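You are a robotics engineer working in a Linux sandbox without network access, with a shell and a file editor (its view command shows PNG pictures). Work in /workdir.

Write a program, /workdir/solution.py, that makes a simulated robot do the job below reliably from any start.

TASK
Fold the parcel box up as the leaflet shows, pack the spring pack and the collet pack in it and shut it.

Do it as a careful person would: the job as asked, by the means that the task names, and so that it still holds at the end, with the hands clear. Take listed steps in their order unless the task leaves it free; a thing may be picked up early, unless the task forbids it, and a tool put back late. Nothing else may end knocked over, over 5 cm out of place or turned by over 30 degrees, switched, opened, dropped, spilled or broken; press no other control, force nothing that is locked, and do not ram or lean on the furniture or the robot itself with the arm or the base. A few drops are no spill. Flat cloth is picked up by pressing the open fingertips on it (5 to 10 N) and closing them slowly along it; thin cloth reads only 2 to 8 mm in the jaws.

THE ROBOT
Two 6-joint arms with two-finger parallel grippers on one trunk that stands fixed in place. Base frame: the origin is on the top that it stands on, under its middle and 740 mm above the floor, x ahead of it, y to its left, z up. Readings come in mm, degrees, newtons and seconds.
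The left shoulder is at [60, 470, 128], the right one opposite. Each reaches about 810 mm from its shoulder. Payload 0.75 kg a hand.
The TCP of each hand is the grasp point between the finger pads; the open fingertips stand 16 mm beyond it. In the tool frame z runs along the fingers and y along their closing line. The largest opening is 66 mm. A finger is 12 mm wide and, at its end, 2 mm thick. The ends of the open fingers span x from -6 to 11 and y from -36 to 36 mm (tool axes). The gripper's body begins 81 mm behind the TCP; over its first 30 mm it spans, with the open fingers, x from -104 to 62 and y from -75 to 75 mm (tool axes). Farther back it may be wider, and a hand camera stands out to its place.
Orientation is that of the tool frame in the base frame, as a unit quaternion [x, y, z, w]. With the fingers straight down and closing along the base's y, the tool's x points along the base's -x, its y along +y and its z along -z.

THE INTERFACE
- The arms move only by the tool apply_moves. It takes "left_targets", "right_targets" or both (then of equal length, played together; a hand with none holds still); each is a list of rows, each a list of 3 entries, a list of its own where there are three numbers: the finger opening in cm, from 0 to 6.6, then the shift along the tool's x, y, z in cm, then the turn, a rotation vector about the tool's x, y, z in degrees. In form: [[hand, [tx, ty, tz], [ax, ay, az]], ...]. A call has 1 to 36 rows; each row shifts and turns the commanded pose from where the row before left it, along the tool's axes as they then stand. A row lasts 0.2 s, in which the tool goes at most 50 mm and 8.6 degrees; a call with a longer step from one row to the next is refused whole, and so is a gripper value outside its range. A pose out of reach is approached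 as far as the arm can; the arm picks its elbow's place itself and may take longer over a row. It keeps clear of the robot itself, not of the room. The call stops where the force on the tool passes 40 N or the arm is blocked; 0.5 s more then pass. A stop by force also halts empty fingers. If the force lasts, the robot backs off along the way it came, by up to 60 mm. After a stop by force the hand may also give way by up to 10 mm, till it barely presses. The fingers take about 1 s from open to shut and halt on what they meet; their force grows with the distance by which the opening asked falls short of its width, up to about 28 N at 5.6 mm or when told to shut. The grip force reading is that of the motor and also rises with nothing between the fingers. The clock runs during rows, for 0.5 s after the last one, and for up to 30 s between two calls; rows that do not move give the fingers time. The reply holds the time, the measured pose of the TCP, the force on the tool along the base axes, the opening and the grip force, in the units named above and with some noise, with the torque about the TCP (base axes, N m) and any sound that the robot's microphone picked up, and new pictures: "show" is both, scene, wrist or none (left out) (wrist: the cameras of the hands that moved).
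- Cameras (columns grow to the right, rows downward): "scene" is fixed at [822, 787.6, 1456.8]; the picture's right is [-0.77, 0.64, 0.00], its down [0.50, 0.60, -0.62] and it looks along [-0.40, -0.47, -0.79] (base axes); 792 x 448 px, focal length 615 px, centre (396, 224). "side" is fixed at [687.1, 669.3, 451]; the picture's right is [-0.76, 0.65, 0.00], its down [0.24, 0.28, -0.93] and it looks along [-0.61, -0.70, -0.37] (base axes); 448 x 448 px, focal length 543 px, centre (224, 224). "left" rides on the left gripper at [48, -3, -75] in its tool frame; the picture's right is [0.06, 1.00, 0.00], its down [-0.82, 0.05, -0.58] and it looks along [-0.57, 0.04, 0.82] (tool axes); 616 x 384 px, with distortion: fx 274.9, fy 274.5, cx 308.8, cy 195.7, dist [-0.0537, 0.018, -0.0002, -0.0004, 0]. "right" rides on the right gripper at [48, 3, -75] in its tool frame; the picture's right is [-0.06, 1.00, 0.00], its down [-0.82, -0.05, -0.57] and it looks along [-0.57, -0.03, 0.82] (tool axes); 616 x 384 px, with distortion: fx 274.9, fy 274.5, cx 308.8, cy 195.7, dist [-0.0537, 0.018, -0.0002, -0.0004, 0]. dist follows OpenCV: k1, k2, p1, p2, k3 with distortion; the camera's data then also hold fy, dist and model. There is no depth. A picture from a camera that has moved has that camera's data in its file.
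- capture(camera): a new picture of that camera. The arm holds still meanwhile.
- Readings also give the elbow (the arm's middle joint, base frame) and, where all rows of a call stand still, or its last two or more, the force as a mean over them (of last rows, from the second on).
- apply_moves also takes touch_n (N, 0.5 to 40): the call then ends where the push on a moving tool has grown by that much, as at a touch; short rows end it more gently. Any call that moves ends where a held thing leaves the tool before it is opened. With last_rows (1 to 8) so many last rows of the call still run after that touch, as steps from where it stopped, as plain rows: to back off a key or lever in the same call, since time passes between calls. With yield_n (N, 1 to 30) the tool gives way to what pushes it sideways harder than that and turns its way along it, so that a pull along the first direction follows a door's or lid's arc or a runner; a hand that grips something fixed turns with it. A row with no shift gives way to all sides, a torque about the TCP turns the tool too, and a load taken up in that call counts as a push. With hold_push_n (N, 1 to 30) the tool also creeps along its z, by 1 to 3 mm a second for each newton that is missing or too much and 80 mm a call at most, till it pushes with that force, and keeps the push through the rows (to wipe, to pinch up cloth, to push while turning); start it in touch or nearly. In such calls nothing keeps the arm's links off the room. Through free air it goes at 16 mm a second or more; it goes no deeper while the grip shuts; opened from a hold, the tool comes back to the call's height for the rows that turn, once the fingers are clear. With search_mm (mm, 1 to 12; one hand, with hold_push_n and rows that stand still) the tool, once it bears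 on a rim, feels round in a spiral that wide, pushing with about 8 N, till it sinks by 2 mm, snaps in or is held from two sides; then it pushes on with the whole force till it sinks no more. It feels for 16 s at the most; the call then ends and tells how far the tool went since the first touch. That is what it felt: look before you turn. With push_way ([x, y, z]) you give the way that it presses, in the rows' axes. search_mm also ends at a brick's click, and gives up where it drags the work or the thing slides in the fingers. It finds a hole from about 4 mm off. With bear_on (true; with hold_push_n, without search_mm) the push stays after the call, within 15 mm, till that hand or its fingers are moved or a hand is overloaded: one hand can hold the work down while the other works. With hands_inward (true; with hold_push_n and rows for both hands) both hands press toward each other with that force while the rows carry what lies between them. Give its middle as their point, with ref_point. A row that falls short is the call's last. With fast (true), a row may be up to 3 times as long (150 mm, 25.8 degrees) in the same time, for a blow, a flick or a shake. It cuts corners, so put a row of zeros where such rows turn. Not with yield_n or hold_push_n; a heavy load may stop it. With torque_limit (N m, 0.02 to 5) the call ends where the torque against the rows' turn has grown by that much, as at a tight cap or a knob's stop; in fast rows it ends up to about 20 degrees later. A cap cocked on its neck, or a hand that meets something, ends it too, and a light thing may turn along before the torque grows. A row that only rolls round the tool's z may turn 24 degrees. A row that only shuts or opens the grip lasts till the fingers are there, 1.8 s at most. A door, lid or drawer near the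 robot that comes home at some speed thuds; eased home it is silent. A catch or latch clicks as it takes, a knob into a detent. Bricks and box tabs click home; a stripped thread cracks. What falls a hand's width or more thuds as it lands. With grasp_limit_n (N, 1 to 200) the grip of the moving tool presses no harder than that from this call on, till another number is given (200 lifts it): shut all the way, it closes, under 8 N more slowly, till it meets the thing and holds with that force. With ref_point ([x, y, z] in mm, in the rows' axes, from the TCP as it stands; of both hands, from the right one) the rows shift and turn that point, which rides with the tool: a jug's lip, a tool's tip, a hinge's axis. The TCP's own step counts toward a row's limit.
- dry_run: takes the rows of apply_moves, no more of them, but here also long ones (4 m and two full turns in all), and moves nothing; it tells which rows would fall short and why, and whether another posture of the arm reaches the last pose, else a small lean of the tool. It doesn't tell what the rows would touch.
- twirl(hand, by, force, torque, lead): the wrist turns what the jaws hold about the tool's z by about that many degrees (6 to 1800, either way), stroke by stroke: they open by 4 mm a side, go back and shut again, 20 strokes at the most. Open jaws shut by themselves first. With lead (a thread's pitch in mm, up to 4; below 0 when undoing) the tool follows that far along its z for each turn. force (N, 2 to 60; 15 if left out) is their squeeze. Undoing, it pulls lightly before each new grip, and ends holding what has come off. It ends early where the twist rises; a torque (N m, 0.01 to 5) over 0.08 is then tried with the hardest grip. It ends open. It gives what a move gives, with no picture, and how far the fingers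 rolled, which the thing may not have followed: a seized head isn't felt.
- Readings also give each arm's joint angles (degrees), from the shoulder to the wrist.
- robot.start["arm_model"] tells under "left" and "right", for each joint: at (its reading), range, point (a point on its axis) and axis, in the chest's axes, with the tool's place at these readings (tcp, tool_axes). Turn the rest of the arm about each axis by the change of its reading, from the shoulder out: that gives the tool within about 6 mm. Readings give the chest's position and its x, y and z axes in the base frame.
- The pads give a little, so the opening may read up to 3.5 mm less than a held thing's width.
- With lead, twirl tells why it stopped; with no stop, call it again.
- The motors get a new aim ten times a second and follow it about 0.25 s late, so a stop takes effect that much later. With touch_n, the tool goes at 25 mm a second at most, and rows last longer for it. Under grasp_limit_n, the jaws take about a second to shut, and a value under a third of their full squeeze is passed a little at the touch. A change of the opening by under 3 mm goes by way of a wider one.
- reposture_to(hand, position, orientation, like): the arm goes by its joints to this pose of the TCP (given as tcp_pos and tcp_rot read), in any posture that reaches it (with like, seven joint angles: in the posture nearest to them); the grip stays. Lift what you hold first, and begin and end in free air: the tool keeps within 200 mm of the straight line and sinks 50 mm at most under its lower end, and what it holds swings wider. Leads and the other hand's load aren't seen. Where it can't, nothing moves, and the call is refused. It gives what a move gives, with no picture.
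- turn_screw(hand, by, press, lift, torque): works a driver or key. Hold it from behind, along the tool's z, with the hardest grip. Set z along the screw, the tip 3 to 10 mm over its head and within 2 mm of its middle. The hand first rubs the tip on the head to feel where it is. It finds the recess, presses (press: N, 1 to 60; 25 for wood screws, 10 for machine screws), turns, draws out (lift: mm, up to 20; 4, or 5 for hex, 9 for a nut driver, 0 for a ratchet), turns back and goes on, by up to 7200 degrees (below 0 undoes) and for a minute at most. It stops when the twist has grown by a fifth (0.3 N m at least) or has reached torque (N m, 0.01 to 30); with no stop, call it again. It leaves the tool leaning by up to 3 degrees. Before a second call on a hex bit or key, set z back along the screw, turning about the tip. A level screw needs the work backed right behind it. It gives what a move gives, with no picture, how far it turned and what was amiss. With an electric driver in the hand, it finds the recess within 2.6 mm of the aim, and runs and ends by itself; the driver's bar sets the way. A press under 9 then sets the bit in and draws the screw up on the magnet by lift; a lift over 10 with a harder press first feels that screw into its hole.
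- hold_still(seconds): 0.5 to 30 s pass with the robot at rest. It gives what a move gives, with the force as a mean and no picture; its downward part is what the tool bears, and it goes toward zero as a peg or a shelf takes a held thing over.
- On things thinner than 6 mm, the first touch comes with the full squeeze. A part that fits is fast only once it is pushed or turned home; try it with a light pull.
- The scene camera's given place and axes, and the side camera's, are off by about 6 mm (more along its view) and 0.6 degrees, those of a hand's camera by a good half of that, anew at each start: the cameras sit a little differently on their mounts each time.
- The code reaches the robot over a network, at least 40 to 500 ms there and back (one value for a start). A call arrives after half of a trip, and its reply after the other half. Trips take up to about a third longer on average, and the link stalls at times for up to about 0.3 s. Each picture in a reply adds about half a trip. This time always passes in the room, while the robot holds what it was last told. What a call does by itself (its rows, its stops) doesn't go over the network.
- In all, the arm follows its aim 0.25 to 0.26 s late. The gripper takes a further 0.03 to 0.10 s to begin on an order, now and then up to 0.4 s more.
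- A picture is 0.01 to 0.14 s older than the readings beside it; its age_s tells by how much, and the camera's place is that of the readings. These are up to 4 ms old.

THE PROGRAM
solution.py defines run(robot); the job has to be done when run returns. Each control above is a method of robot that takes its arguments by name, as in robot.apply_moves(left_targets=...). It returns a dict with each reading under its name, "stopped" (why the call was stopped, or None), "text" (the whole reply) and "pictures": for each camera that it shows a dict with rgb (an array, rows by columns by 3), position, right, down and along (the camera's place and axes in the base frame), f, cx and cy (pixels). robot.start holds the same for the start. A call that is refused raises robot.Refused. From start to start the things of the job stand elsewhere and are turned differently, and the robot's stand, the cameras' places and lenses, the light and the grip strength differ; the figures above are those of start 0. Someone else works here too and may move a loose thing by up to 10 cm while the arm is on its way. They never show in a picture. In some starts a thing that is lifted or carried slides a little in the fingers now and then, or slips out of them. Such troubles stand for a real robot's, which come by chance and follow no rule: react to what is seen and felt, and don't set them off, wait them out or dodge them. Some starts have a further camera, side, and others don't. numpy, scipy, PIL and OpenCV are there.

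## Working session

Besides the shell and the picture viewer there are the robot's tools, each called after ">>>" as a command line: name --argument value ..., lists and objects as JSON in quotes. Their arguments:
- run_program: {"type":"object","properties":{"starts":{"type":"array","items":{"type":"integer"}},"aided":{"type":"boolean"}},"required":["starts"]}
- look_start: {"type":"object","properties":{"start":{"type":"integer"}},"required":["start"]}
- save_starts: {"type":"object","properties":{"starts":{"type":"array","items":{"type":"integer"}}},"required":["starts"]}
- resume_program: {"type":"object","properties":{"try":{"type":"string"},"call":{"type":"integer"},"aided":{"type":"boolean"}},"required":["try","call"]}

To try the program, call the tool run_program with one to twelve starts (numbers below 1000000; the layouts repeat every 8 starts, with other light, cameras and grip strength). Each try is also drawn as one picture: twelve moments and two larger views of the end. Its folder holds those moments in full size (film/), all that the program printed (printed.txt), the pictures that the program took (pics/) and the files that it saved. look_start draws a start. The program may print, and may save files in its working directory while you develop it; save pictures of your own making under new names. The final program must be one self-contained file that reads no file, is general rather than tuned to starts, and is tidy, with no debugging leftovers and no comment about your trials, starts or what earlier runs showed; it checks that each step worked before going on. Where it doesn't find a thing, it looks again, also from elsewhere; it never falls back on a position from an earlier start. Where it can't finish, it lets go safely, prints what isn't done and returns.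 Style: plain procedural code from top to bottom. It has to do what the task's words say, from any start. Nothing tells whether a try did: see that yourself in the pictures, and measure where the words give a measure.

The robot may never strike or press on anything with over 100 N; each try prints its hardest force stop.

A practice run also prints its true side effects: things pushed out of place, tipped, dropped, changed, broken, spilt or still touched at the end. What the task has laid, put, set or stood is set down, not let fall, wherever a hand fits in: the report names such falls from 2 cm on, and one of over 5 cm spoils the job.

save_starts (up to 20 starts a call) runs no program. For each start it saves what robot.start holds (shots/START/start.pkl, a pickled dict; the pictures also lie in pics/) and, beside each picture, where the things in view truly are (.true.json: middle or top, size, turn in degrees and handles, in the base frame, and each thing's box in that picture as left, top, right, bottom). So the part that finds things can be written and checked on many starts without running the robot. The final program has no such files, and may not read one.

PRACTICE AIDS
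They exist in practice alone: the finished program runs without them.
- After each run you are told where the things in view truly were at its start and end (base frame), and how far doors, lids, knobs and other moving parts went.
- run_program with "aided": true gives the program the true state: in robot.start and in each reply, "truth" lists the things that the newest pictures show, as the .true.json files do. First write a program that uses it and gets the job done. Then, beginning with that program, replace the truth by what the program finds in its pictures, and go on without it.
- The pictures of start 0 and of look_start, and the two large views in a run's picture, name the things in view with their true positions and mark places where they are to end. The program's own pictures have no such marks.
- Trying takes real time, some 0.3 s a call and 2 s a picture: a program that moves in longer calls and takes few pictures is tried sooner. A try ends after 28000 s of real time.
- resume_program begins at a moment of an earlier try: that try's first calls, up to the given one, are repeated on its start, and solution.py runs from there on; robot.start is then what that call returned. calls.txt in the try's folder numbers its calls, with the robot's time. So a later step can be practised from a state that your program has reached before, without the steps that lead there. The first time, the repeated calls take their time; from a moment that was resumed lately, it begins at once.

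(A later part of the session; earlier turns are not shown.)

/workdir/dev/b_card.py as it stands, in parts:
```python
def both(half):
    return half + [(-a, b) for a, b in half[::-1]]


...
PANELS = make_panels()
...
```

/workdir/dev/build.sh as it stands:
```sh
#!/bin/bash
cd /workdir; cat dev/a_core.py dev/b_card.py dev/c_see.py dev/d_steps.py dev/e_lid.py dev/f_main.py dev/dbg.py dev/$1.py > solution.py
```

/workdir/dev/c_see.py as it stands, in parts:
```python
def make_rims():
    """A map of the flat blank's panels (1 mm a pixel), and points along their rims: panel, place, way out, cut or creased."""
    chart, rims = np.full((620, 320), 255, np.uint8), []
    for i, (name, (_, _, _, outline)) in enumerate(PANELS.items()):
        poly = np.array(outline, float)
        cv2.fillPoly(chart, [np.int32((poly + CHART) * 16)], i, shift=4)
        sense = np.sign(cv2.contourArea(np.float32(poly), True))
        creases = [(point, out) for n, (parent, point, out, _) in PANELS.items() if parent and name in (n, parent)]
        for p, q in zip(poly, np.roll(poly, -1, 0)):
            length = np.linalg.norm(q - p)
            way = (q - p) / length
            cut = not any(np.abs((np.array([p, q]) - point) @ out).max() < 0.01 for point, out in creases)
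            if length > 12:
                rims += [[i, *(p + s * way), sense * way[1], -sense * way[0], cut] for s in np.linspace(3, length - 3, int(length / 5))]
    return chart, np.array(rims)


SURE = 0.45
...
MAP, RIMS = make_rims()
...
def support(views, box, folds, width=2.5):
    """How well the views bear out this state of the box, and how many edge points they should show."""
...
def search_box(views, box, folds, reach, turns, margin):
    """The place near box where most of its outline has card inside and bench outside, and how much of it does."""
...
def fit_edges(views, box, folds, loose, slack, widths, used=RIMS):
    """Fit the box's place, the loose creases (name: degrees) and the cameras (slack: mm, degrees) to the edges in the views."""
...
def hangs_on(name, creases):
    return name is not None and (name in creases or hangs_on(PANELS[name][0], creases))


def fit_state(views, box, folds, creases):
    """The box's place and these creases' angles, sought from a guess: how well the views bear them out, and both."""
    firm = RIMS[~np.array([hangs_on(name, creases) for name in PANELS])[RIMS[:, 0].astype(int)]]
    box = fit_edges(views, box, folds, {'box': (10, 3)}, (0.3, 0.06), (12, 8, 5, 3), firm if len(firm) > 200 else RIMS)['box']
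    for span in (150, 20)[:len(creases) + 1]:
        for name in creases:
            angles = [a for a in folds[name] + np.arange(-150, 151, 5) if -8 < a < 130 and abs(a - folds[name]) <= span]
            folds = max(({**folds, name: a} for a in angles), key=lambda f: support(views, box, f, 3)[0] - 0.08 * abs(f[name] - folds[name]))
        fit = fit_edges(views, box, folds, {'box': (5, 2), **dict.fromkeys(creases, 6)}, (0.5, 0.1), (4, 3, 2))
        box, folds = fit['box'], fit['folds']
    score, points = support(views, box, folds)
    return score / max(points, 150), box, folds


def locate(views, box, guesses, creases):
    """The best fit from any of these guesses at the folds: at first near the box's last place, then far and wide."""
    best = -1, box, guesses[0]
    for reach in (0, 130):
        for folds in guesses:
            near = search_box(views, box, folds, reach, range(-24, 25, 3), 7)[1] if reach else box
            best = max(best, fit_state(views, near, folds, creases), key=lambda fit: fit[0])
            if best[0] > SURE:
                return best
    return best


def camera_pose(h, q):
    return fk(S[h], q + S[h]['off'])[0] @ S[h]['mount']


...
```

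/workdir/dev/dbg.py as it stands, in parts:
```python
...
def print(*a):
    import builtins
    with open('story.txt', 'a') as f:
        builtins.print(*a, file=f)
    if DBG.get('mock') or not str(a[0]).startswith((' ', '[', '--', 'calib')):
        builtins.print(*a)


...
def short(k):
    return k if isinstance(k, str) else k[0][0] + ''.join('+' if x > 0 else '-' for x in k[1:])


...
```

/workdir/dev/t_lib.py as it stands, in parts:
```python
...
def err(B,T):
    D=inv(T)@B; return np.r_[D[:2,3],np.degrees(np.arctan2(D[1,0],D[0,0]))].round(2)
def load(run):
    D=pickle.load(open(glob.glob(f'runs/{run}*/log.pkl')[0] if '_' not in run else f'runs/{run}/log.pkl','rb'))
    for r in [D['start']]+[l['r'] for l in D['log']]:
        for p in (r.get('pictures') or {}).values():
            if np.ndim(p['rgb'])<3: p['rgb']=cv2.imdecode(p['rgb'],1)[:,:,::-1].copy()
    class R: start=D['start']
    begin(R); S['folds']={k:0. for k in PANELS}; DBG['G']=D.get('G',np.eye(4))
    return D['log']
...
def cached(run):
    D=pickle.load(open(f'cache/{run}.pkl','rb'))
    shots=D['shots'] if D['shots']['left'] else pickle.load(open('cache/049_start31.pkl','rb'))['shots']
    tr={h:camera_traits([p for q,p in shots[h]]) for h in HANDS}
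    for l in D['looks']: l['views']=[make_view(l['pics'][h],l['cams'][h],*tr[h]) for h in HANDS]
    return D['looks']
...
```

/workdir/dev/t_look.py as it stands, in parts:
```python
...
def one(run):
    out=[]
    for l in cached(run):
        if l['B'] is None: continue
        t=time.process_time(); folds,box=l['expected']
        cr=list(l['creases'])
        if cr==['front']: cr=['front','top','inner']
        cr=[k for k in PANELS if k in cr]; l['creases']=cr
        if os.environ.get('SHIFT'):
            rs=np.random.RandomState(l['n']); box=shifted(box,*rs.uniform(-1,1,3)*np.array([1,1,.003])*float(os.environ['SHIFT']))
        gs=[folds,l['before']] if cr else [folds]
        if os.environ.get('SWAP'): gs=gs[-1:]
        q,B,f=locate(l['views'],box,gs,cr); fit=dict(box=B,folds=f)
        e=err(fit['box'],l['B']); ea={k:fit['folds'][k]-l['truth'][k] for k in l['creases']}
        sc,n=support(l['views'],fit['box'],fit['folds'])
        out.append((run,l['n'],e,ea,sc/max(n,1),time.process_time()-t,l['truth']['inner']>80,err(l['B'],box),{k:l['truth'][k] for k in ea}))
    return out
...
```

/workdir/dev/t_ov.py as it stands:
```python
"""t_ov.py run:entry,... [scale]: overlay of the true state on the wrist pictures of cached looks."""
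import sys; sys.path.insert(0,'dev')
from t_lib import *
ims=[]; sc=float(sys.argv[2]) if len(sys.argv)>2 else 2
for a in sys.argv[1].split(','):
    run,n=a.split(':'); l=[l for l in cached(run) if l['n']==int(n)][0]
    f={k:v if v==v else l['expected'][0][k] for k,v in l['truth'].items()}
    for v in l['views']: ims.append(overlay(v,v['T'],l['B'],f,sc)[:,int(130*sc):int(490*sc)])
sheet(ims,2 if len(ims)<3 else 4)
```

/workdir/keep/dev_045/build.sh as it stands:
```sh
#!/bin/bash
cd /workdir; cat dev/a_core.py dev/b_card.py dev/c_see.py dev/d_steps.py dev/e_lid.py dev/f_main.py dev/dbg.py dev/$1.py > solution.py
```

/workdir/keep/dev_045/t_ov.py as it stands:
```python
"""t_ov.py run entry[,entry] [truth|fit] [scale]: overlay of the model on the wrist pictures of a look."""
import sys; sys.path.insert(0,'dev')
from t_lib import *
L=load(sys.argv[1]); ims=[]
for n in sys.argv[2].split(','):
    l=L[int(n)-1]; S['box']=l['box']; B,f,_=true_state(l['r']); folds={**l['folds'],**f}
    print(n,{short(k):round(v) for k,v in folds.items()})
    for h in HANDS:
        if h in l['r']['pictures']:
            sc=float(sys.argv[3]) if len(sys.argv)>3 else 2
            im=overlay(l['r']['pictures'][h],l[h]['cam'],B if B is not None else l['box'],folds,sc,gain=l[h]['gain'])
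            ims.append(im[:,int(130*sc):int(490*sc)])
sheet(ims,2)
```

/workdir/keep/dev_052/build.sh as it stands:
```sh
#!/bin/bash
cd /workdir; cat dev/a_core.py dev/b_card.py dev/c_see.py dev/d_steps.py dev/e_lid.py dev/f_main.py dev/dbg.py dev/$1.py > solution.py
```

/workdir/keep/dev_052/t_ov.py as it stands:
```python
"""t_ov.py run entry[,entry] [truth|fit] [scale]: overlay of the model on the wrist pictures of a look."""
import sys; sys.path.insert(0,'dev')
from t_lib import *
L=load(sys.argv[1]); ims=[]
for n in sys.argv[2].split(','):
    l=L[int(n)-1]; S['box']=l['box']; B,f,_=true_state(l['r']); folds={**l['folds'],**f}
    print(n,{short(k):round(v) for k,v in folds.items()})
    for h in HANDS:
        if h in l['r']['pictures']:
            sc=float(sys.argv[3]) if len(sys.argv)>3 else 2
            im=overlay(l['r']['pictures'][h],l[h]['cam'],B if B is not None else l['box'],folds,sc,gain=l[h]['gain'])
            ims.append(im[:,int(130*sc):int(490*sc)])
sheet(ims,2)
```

```bash
cd /workdir; python3 - <<'E'
p='dev/c_see.py'; s=open(p).read()
a=s.index('def fit_state'); b=s.index('def camera_pose')
s=s[:a]+'''def fit_state(views, box, folds, creases):
    """The box's place and these creases' angles, sought from a guess: how well the views bear them out, and both.

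    A crease that nothing holds springs back to under 75 degrees, so a greater angle counts only where it was guessed."""
    firm, guess = RIMS[~np.array([hangs_on(name, creases) for name in PANELS])[RIMS[:, 0].astype(int)]], folds
    box = fit_edges(views, box, folds, {'box': (10, 3)}, (0.3, 0.06), (12, 8, 5, 3), firm if len(firm) > 200 else RIMS)['box']
    for span in (90, 16)[:len(creases) + 1]:
        for name in creases:
            angles = [guess[name], folds[name], *(a for a in range(-4, 73, 4) if abs(a - folds[name]) <= span)]
            folds = max(({**folds, name: a} for a in angles), key=lambda f: support(views, box, f, 3)[0] - min(abs(f[name] - guess[name]) / 3, 9))
        loose = {name: 5 for name in creases if folds[name] < 75 or name == 'lid'}
        fit = fit_edges(views, box, folds, {'box': (5, 2), **loose}, (0.5, 0.1), (4, 3, 2))
        box, folds = fit['box'], {**fit['folds'], **{name: min(fit['folds'][name], 74) for name in loose if name != 'lid'}}
    score, points = support(views, box, folds)
    return score / max(points, 150), box, folds


def locate(views, box, guesses, creases):
    """The best fit from any of these guesses at the folds: at first near the box's last place, then far and wide."""
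    fits = [fit_state(views, box, folds, creases) for folds in guesses]
    if max(fit[0] for fit in fits) < SURE:
        fits += [fit_state(views, search_box(views, box, folds, 130, range(-24, 25, 3), 7)[1], folds, creases) for folds in guesses]
    return max(fits, key=lambda fit: fit[0] + 0.03 * (fit is fits[0]))


'''+s[b:]
open(p,'w').write(s)
p='dev/t_look.py'; s=open(p).read()
s=s.replace("        cr=[k for k in PANELS if k in cr]","        if 'lid' in cr and folds['back']>80: cr+=[('wing',1),('wing',-1)]\n        if 'front' in cr and folds['front']>80: folds={**folds,'top':84,'inner':95}\n        cr=[k for k in PANELS if k in cr]")
open(p,'w').write(s)
E
dev/build.sh exp10; time python3 dev/t_look.py
```

```text
038_start24 183 [-0.5  1.3  0.3] q0.53 mv [-1.  0. -0.] front:23-4 top:6+54
038_start24 204 [-0.8  1.   0. ] q0.53 mv [ 0. -7.  0.] front:13-8 top:7+67
038_start27 186 [ 0.3 -0.7  0.2] q0.51 mv [-1.  3. -0.] front:19-1 top:50+13
038_start27 264 [-2.2 -3.3  0.4] q0.34 mv [ -7. -42.  -1.] front:55-4 top:51+3 inner:14-0
038_start29 195 [ 0.3  3.7 -0. ] q0.53 mv [ 2. -0. -0.]
038_start31 163 [-1.4  0.8  0.3] q0.60 mv [-0. -1. -0.] front:22-5 top:8+54
038_start31 184 [-1.4  2.1 -0.1] q0.61 mv [-0. -8. -0.] front:11-5 top:8+63
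049_start31 166 [-0.5  2.8  0.2] q0.56 mv [ 4. -2.  0.] front:1+1 top:62+5
049_start31 216 [ 0.7 -0.4 -0.3] q0.57 mv [ 0. -1.  0.] front:49-1 top:48-7 inner:-1+6
052_start31 54 [-0.3  0.3  0.2] q0.74 mv [-1.  3. -1.] back:90-0 lid:91-1 w+:88-24 w-:88-34
053_start32 142 [ 0.4  0.3 -0.1] q0.34 mv [ 2. -3.  0.] front:1+16 top:61-53
053_start32 343 [-0.8  0.6  0.1] q0.71 mv [-1.  5. -0.] back:90+0 lid:91-1 w+:88-24 w-:88-34
053_start33 153 [-0.8  2.   0.3] q0.57 mv [ 0. -3. -0.] front:1-1 top:62+7
053_start33 353 [-0.5  0.8 -0.1] q0.73 mv [-1.  6. -0.] back:90+0 lid:91-2 w+:88-25 w-:88-33
053_start37 346 [-0.5  0.7 -0. ] q0.70 mv [-1.  3. -1.] back:90-0 lid:91-0 w+:88-24 w-:88-37
False 183 mean [-0.24, 0.3, 0.02] sd [0.51, 0.57, 0.14] q [0.48, 0.56, 0.68]
True 57 mean [-0.23, 0.14, -0.07] sd [0.27, 0.32, 0.12] q [0.46, 0.55, 0.7]
time 0.9421170083916661
real	2m9.746s
user	3m58.609s
sys	0m0.798s
```

```bash
cd /workdir; time SHIFT=80 python3 dev/t_look.py 053_start32 053_start33 053_start37 049_start31 050_start31 052_start31
```

```text
053_start32 142 [ 0.4  0.3 -0.1] q0.34 mv [-63.  -8.  -4.] front:1+18 top:61-57
053_start32 276 [-0.4  0.2 -0. ] q0.49 mv [-63. -85.   8.] back:25-1 lid:-1+2 flap:61-33
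053_start32 343 [-0.7  0.7  0.1] q0.71 mv [ 65. -23.  -5.] back:90+0 lid:91-1 w+:88-24 w-:88-34
053_start33 153 [-0.8  2.1  0.3] q0.56 mv [57. -7. -0.] front:1-1 top:62+7
053_start33 286 [-0.3  0.4 -0.1] q0.56 mv [54. 47.  2.] back:23-1 lid:2+3 flap:60-35
053_start33 353 [-0.4  0.8 -0.1] q0.73 mv [16. 42. -9.] back:90+0 lid:91-1 w+:88-25 w-:88-34
053_start37 346 [-0.5  0.7 -0. ] q0.70 mv [-28.  79.   8.] back:90-0 lid:91-0 w+:88-24 w-:88-37
049_start31 166 [-0.5  2.8  0.2] q0.56 mv [ 29. -59.  -7.] front:1+1 top:62+5
049_start31 216 [ 0.8 -0.4 -0.3] q0.60 mv [ 70. -52.  -5.] front:49-1 top:48-13 inner:-1+14
050_start31 167 [  0.2 -13.5   0. ] q0.13 mv [-98. 150.   6.] back:24-4 lid:-2+2
052_start31 54 [-0.3  0.3  0.2] q0.74 mv [ 8. 27.  8.] back:90-0 lid:91-1 w+:88-24 w-:88-34
False 54 mean [-0.22, 0.35, -0.0] sd [0.44, 0.53, 0.16] q [0.48, 0.6, 0.68]
True 48 mean [-0.24, 0.15, -0.06] sd [0.26, 0.34, 0.12] q [0.46, 0.55, 0.7]
time 2.670708802912621
real	2m26.485s
user	4m40.099s
sys	0m0.396s
```

```bash
cd /workdir; cat > dev/t_x.py <<'E'
import sys; sys.path.insert(0,'dev')
from t_lib import *
l=[l for l in cached('053_start32') if l['n']==142][0]; folds,box=l['expected']; V=l['views']
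print({short(k):round(v) for k,v in l['truth'].items()}); print({short(k):round(v) for k,v in folds.items()})
print(support(V,l['B'],l['truth']))
firm=RIMS[~np.array([hangs_on(name, ['front']) for name in PANELS])[RIMS[:, 0].astype(int)]]
b=fit_edges(V, box, folds, {'box': (10, 3)}, (0.3, 0.06), (12, 8, 5, 3), firm)['box']; print(err(b,l['B']))
for fr in (-4,0,4,8,16): print(fr,[round(support(V,b,{**folds,'front':fr,'top':t},3)[0]) for t in range(0,73,4)])
for g in (folds,l['before']):
    q,B,f=fit_state(V,box,g,['front','top']); print(q,err(B,l['B']),f['front'],f['top'])
E
python3 dev/t_x.py;  python3 dev/t_ov.py 053_start32:142 2
```

```text
{'base': 0, 'front': 1, 'top': 61, 'inner': 1, 'back': 0, 'lid': 0, 'flap': 0, 's+': 67, 'w+': 0, 'e++': 73, 'e+-': 71, 's-': 67, 'w-': 0, 'e-+': 73, 'e--': 71}
{'base': 0, 'front': 0, 'top': 70, 'inner': 0, 'back': 0, 'lid': 0, 'flap': 0, 's+': 66, 'w+': 0, 'e++': 71, 'e+-': 71, 's-': 65, 'w-': 0, 'e-+': 71, 'e--': 71}
(np.float64(291.9775096155698), 604)
-4 [181, 179, 176, 176, 176, 175, 174, 174, 174, 174, 178, 181, 183, 191, 206, 210, 213, 276, 309]
0 [178, 177, 177, 175, 175, 175, 174, 175, 180, 186, 201, 210, 212, 216, 218, 229, 288, 282, 271]
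4 [177, 175, 175, 174, 175, 177, 181, 194, 210, 213, 216, 215, 216, 220, 249, 285, 211, 210, 209]
8 [175, 174, 174, 176, 185, 206, 206, 215, 215, 217, 214, 210, 207, 262, 232, 187, 186, 190, 197]
16 [185, 205, 207, 210, 211, 196, 187, 188, 189, 190, 231, 204, 188, 159, 158, 161, 157, 157, 154]
0.2544808786094077 [-0.3  2.2 -0. ] -9.60883341966941 74
0.34261544376525793 [ 0.4  0.3 -0.1] 19.05938732281404 4.056060444209965
```

View /workdir/m.png

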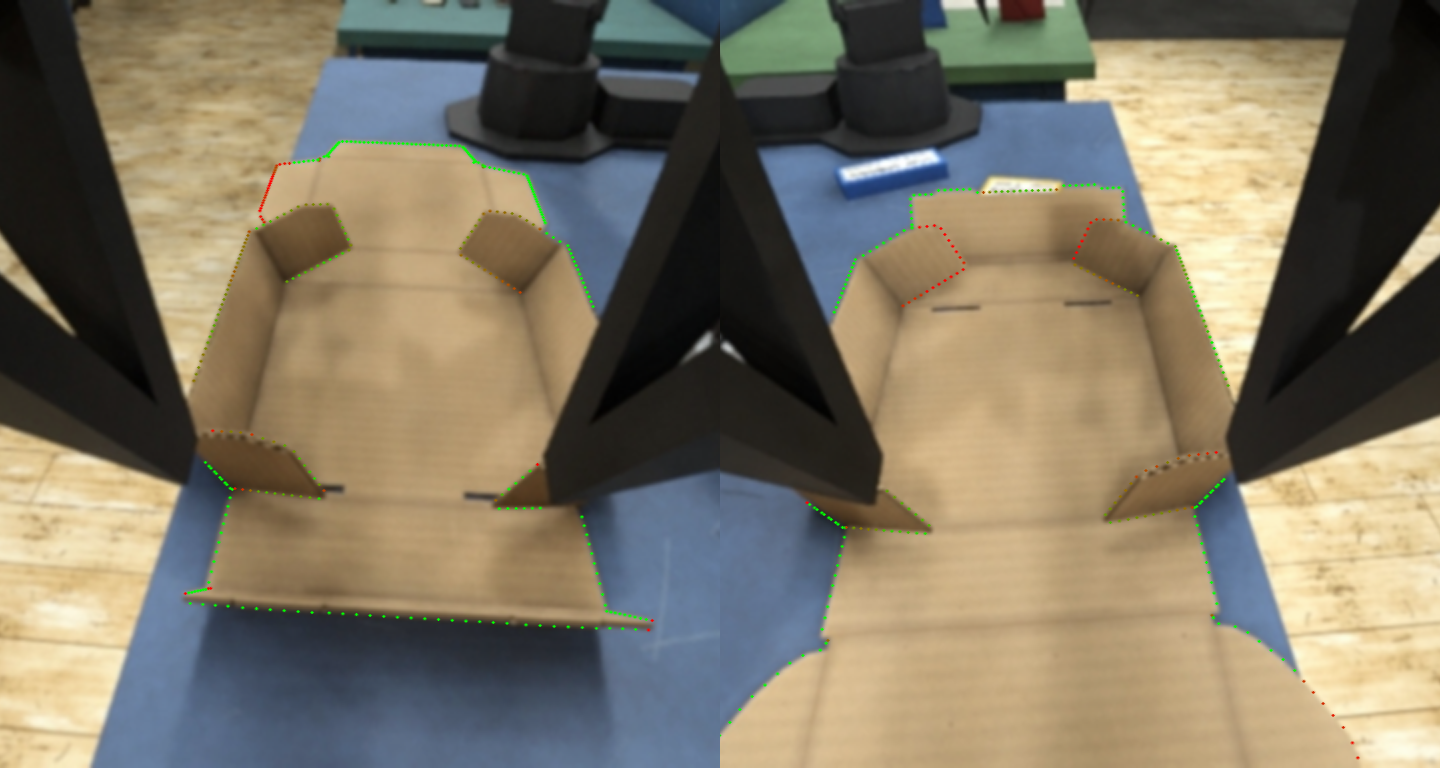

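```bash
cd /workdir; python3 - <<'E'
p='dev/c_see.py'; s=open(p).read()
old=s[s.index("        creases = [(point, out)"):s.index("    return chart, np.array(rims)")]
new='''        for p, q in zip(poly, np.roll(poly, -1, 0)):
            length = np.linalg.norm(q - p)
            way = (q - p) / length
            creases = [n for n, (parent, point, out, _) in PANELS.items()
                       if parent and name in (n, parent) and np.abs((np.array([p, q]) - point) @ out).max() < 0.01]
            if length > 12 and name not in creases:
                rims += [[i, *(p + s * way), sense * way[1], -sense * way[0], not creases] for s in np.linspace(3, length - 3, int(length / 5))]
'''
s=s.replace(old,new).replace("range(-4, 73, 4)","range(0, 73, 4)")
s=s.replace("{name: min(fit['folds'][name], 74) for name in loose if name != 'lid'}","{name: np.clip(fit['folds'][name], -3, 95 if name == 'lid' else 74) for name in loose}")
s=s.replace("return max(fits, key=lambda fit: fit[0] + 0.03 * (fit is fits[0]))","return fits[np.argmax([fit[0] + 0.03 * (i % len(guesses) == 0) for i, fit in enumerate(fits)])]")
open(p,'w').write(s)
p='dev/t_look.py'; s=open(p).read()
s=s.replace("folds['back']>80:","folds['back']>80 and folds['lid']<80:").replace("        cr=[k for k in PANELS","        if folds['top']==70: folds={**folds,'top':61}\n        cr=[k for k in PANELS")
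open(p,'w').write(s)
E
dev/build.sh exp10; time python3 dev/t_look.py; for r in runs/053_start3[237] runs/050_start31; do python3 - $r <<'E'
import pickle,sys,re
L=pickle.load(open(sys.argv[1]+'/log.pkl','rb'))['log']
print([(i+1,l['tag'],re.findall(r'heard[^\n]*',l['r']['text'])) for i,l in enumerate(L) if 'heard' in l['r']['text']])
E
done; grep -B14 -A3 'heard: click' runs/053_start3[237]/story.txt | cut -d- -f2- | cut -c1-150
```

```text
038_start24 183 [-0.5  1.4  0.3] q0.50 mv [-1.  0. -0.] front:23-4 top:6+54
038_start24 204 [-0.8  1.2  0.1] q0.50 mv [ 0. -7.  0.] front:13-7 top:7+66
038_start27 186 [ 0.4 -0.7  0.2] q0.48 mv [-1.  3. -0.] front:19-1 top:50+13
038_start29 184 [-1.7  0.7  0.2] q0.42 mv [ -2. -45.  -0.] front:51+1 top:68+16 inner:9+1
038_start29 195 [ 0.2  3.8 -0. ] q0.52 mv [ 2. -0. -0.]
038_start29 243 [ 0.2 -0.  -0.1] q0.51 mv [2. 0. 0.] front:90+0 top:83-28 inner:96-1
038_start31 163 [-1.4  0.7  0.3] q0.58 mv [-0. -1. -0.] front:22-5 top:8+52
038_start31 184 [-1.5  1.9 -0. ] q0.59 mv [-0. -8. -0.] front:11-5 top:8+62
049_start31 166 [-0.6  2.7  0.2] q0.53 mv [ 4. -2.  0.] front:1+1 top:62+5
050_start31 48 [-0.1  0.1 -0.2] q0.55 mv [0. 0. 0.] front:90+0 top:83-23 inner:96-2
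052_start31 41 [-0.6  0.8 -0.1] q0.56 mv [4. 5. 6.] back:90-0 lid:59+1 w+:87-19 w-:87-13
053_start32 196 [-0.1 -0.2  0.1] q0.46 mv [-0.  0. -0.] front:90+0 top:80-21 inner:99-81
053_start32 330 [-0.7  0.2 -0.1] q0.57 mv [5. 7. 6.] back:90-0 lid:59+0 w+:87+1 w-:87-13
053_start33 207 [-0.3  0.2 -0. ] q0.56 mv [-0.  1.  0.] front:90+0 top:83-26 inner:96-1
053_start33 340 [-0.6  0.7  0.1] q0.59 mv [5. 5. 5.] back:90-0 lid:59+1 w+:87+1 w-:87-14
053_start37 333 [-0.2  0.4 -0.1] q0.48 mv [4. 7. 6.] back:90-0 lid:59+0 w+:87+1 w-:87-13
053_start37 346 [-6.4  0.7  0.3] q0.39 mv [-1.  3. -1.] back:90-0 lid:91-1
False 183 mean [-0.23, 0.3, 0.02] sd [0.48, 0.49, 0.14] q [0.48, 0.56, 0.68]
True 56 mean [-0.2, 0.09, -0.08] sd [0.29, 0.34, 0.11] q [0.44, 0.54, 0.61]
time 0.7432872752416665
[(189, '', ['heard: click, click'])]
[(200, '', ['heard: click, click'])]
[(193, '', ['heard: click, click'])]
[(41, '', ['heard: click, click'])]
  [158] roof [-0.1 -0.3 -0.1]  e++=134 e-+=134 front=91 inner=6 s+=77 s-=77 top=75
  [164] side [ 0.1  0.3 -0.1]  e++=138 e-+=90 s+=81 s-=92 top=80
      r at[-91.  -37.9  28.1] off[-4.3  1.6  1.4] F[-6.7 -7.6  2.1] g3.5
  [171] side [-1.1  0.3 -0.6]  e++=90 inner=2 s+=92 s-=89 top=84
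      r at[ 90.4 -40.6  28.7] off[ 3.6 -1.1  2.1] F[ 7.9  4.7 -2.5] g3.3
  [177] held [-0.1  1.1  0. ]  s+=89
  [179] astride [-0.1  1.1  0. ]  front=85 inner=9 top=92
STOP stopped in row 4 (left hand): the held thing left the tool; the commanded pose is now the measured one []
STOP stopped in row 9 (left hand): the held thing left the tool; the commanded pose is now the measured one []
  [183] rolled [-0.3  0.3  0. ]  front=89 inner=58 top=96
  [186] pinched [-0.5  0.9  0.3]  inner=69 top=93
      l at[ 1.8 88.1 17.2] off[-1.3 -5.   3.1] F[-2.3 -1.8  1.9] g21.1
  [188] rock9 [-0.5  0.7  0.3]  inner=109 top=69
      l at[ 1.8 92.7 18.7] off[-1.2 -0.3  4.7] F[  2.6 -12.7   1.6] g11.0
7 [-0.5  0.7  0.3]  inner=100 top=80 heard: click, click
      l at[ 2.1 94.1 17.4] off[-0.9  1.1  3.4] F[-3.9 10.3  3.5] g9.5
[196] t=535 look [217.5 -21.6] err[ 1.9  0.1 -0.3] moved[-0.3  0.3 -0. ] front:82/90 |
-- 9 back 197
-
  [169] roof [-0.1 -0.1 -0. ]  e++=134 e-+=134 front=91 inner=6 s+=78 s-=78 top=75
  [175] side [-0.1  0.7 -0. ]  e++=137 e-+=90 inner=3 s+=81 s-=92 top=82
      r at[-91.6 -39.7  26.8] off[-4.8 -0.2  0.1] F[-6.2 -9.4  5.3] g3.0
  [182] side [-1.1  0.7 -0.6]  e++=90 inner=1 s+=92 s-=89 top=86
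      r at[ 90.5 -41.7  27. ] off[ 3.7 -2.2  0.3] F[ 7.   5.7 -2.1] g3.2
  [188] held [-0.3  1.1 -0.2] 
  [190] astride [-0.3  1.1 -0.2]  front=85 inner=8 top=92
STOP stopped in row 13 (left hand): the held thing left the tool; the commanded pose is now the measured one []
  [193] rolled [ 0.1  0.1 -0.3]  front=89 inner=56 top=97
STOP stopped in row 6 (left hand): the held thing left the tool; the commanded pose is now the measured one []
  [197] pinched [-0.3  0.9 -0. ]  inner=70 top=92
      l at[ 0.8 88.7 15.9] off[-2.2 -4.3  1.9] F[-2.2 -0.5  0.6] g20.8
  [199] rock9 [-0.3  0.9 -0. ]  inner=110 s+=88 top=69
      l at[ 1.1 93.7 17.5] off[-1.9  0.7  3.5] F[  2.5 -11.6   2.7] g10.5
7 [-0.3  0.9 -0. ]  inner=97 top=84 heard: click, click
      l at[ 1.2 95.1 16. ] off[-1.8  2.1  2. ] F[-4.6 12.9  4.3] g9.1
[207] t=551 look [215.2 -21.8] err[ 1.1  0.  -0.3] moved[-0.3  0.7  0. ] front:83/90 |
-- 9 back 208
-
      r at[ 91.2 -41.4  26.6] off[ 4.5 -1.9 -0.1] F[ 9.1  5.1 -1.4] g3.6
  [177] held [-0.2 -0.5 -0. ]  inner=4 s+=89
  [179] astride [-0.2 -0.5 -0. ]  e-+=92 front=86 inner=9 top=94
STOP stopped in row 12 (left hand): the held thing left the tool; the commanded pose is now the measured one []
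  [182] rolled [-0.6 -1.3  0.3]  front=90 inner=56 top=98
STOP stopped in row 4 (left hand): the held thing left the tool; the commanded pose is now the measured one []
  [186] pinched [-0.6 -1.3  0.3]  inner=70 top=92
      l at[ 1.3 86.4 16.3] off[-1.7 -6.6  2.3] F[-2.7 -0.4  4.8] g20.9
  [188] rock9 [-0.6 -1.3  0.3]  inner=109 top=69
      l at[ 1.5 90.9 18. ] off[-1.5 -2.1  4. ] F[  2.6 -12.8   4.9] g11.0
  [190] rock-7 [-0.6 -1.7  0.1]  inner=102 top=79
      l at[ 1.7 92.3 16.5] off[-1.3 -0.7  2.5] F[-5.2 10.1  6.8] g9.0
  [192] rock11 [-0.6 -1.7  0.1]  top=75
      l at[ 1.7 90.1 15.9] off[-1.3 -2.9  1.9] F[  3.1 -15.4   2.5] g12.7
9 [-0.6 -1.9  0.1]  inner=96 top=85 heard: click, click
      l at[ 1.9 92.7 14.6] off[-1.1 -0.3  0.6] F[-3.1 11.6  2.2] g9.7
[200] t=566 look [215.4 -23.2] err[-1.8  0.   0.3] moved[ 0.  -2.3  0. ] front:82/90 |
-- 9 back 201
real	1m42.816s
user	3m10.306s
sys	0m1.281s
```

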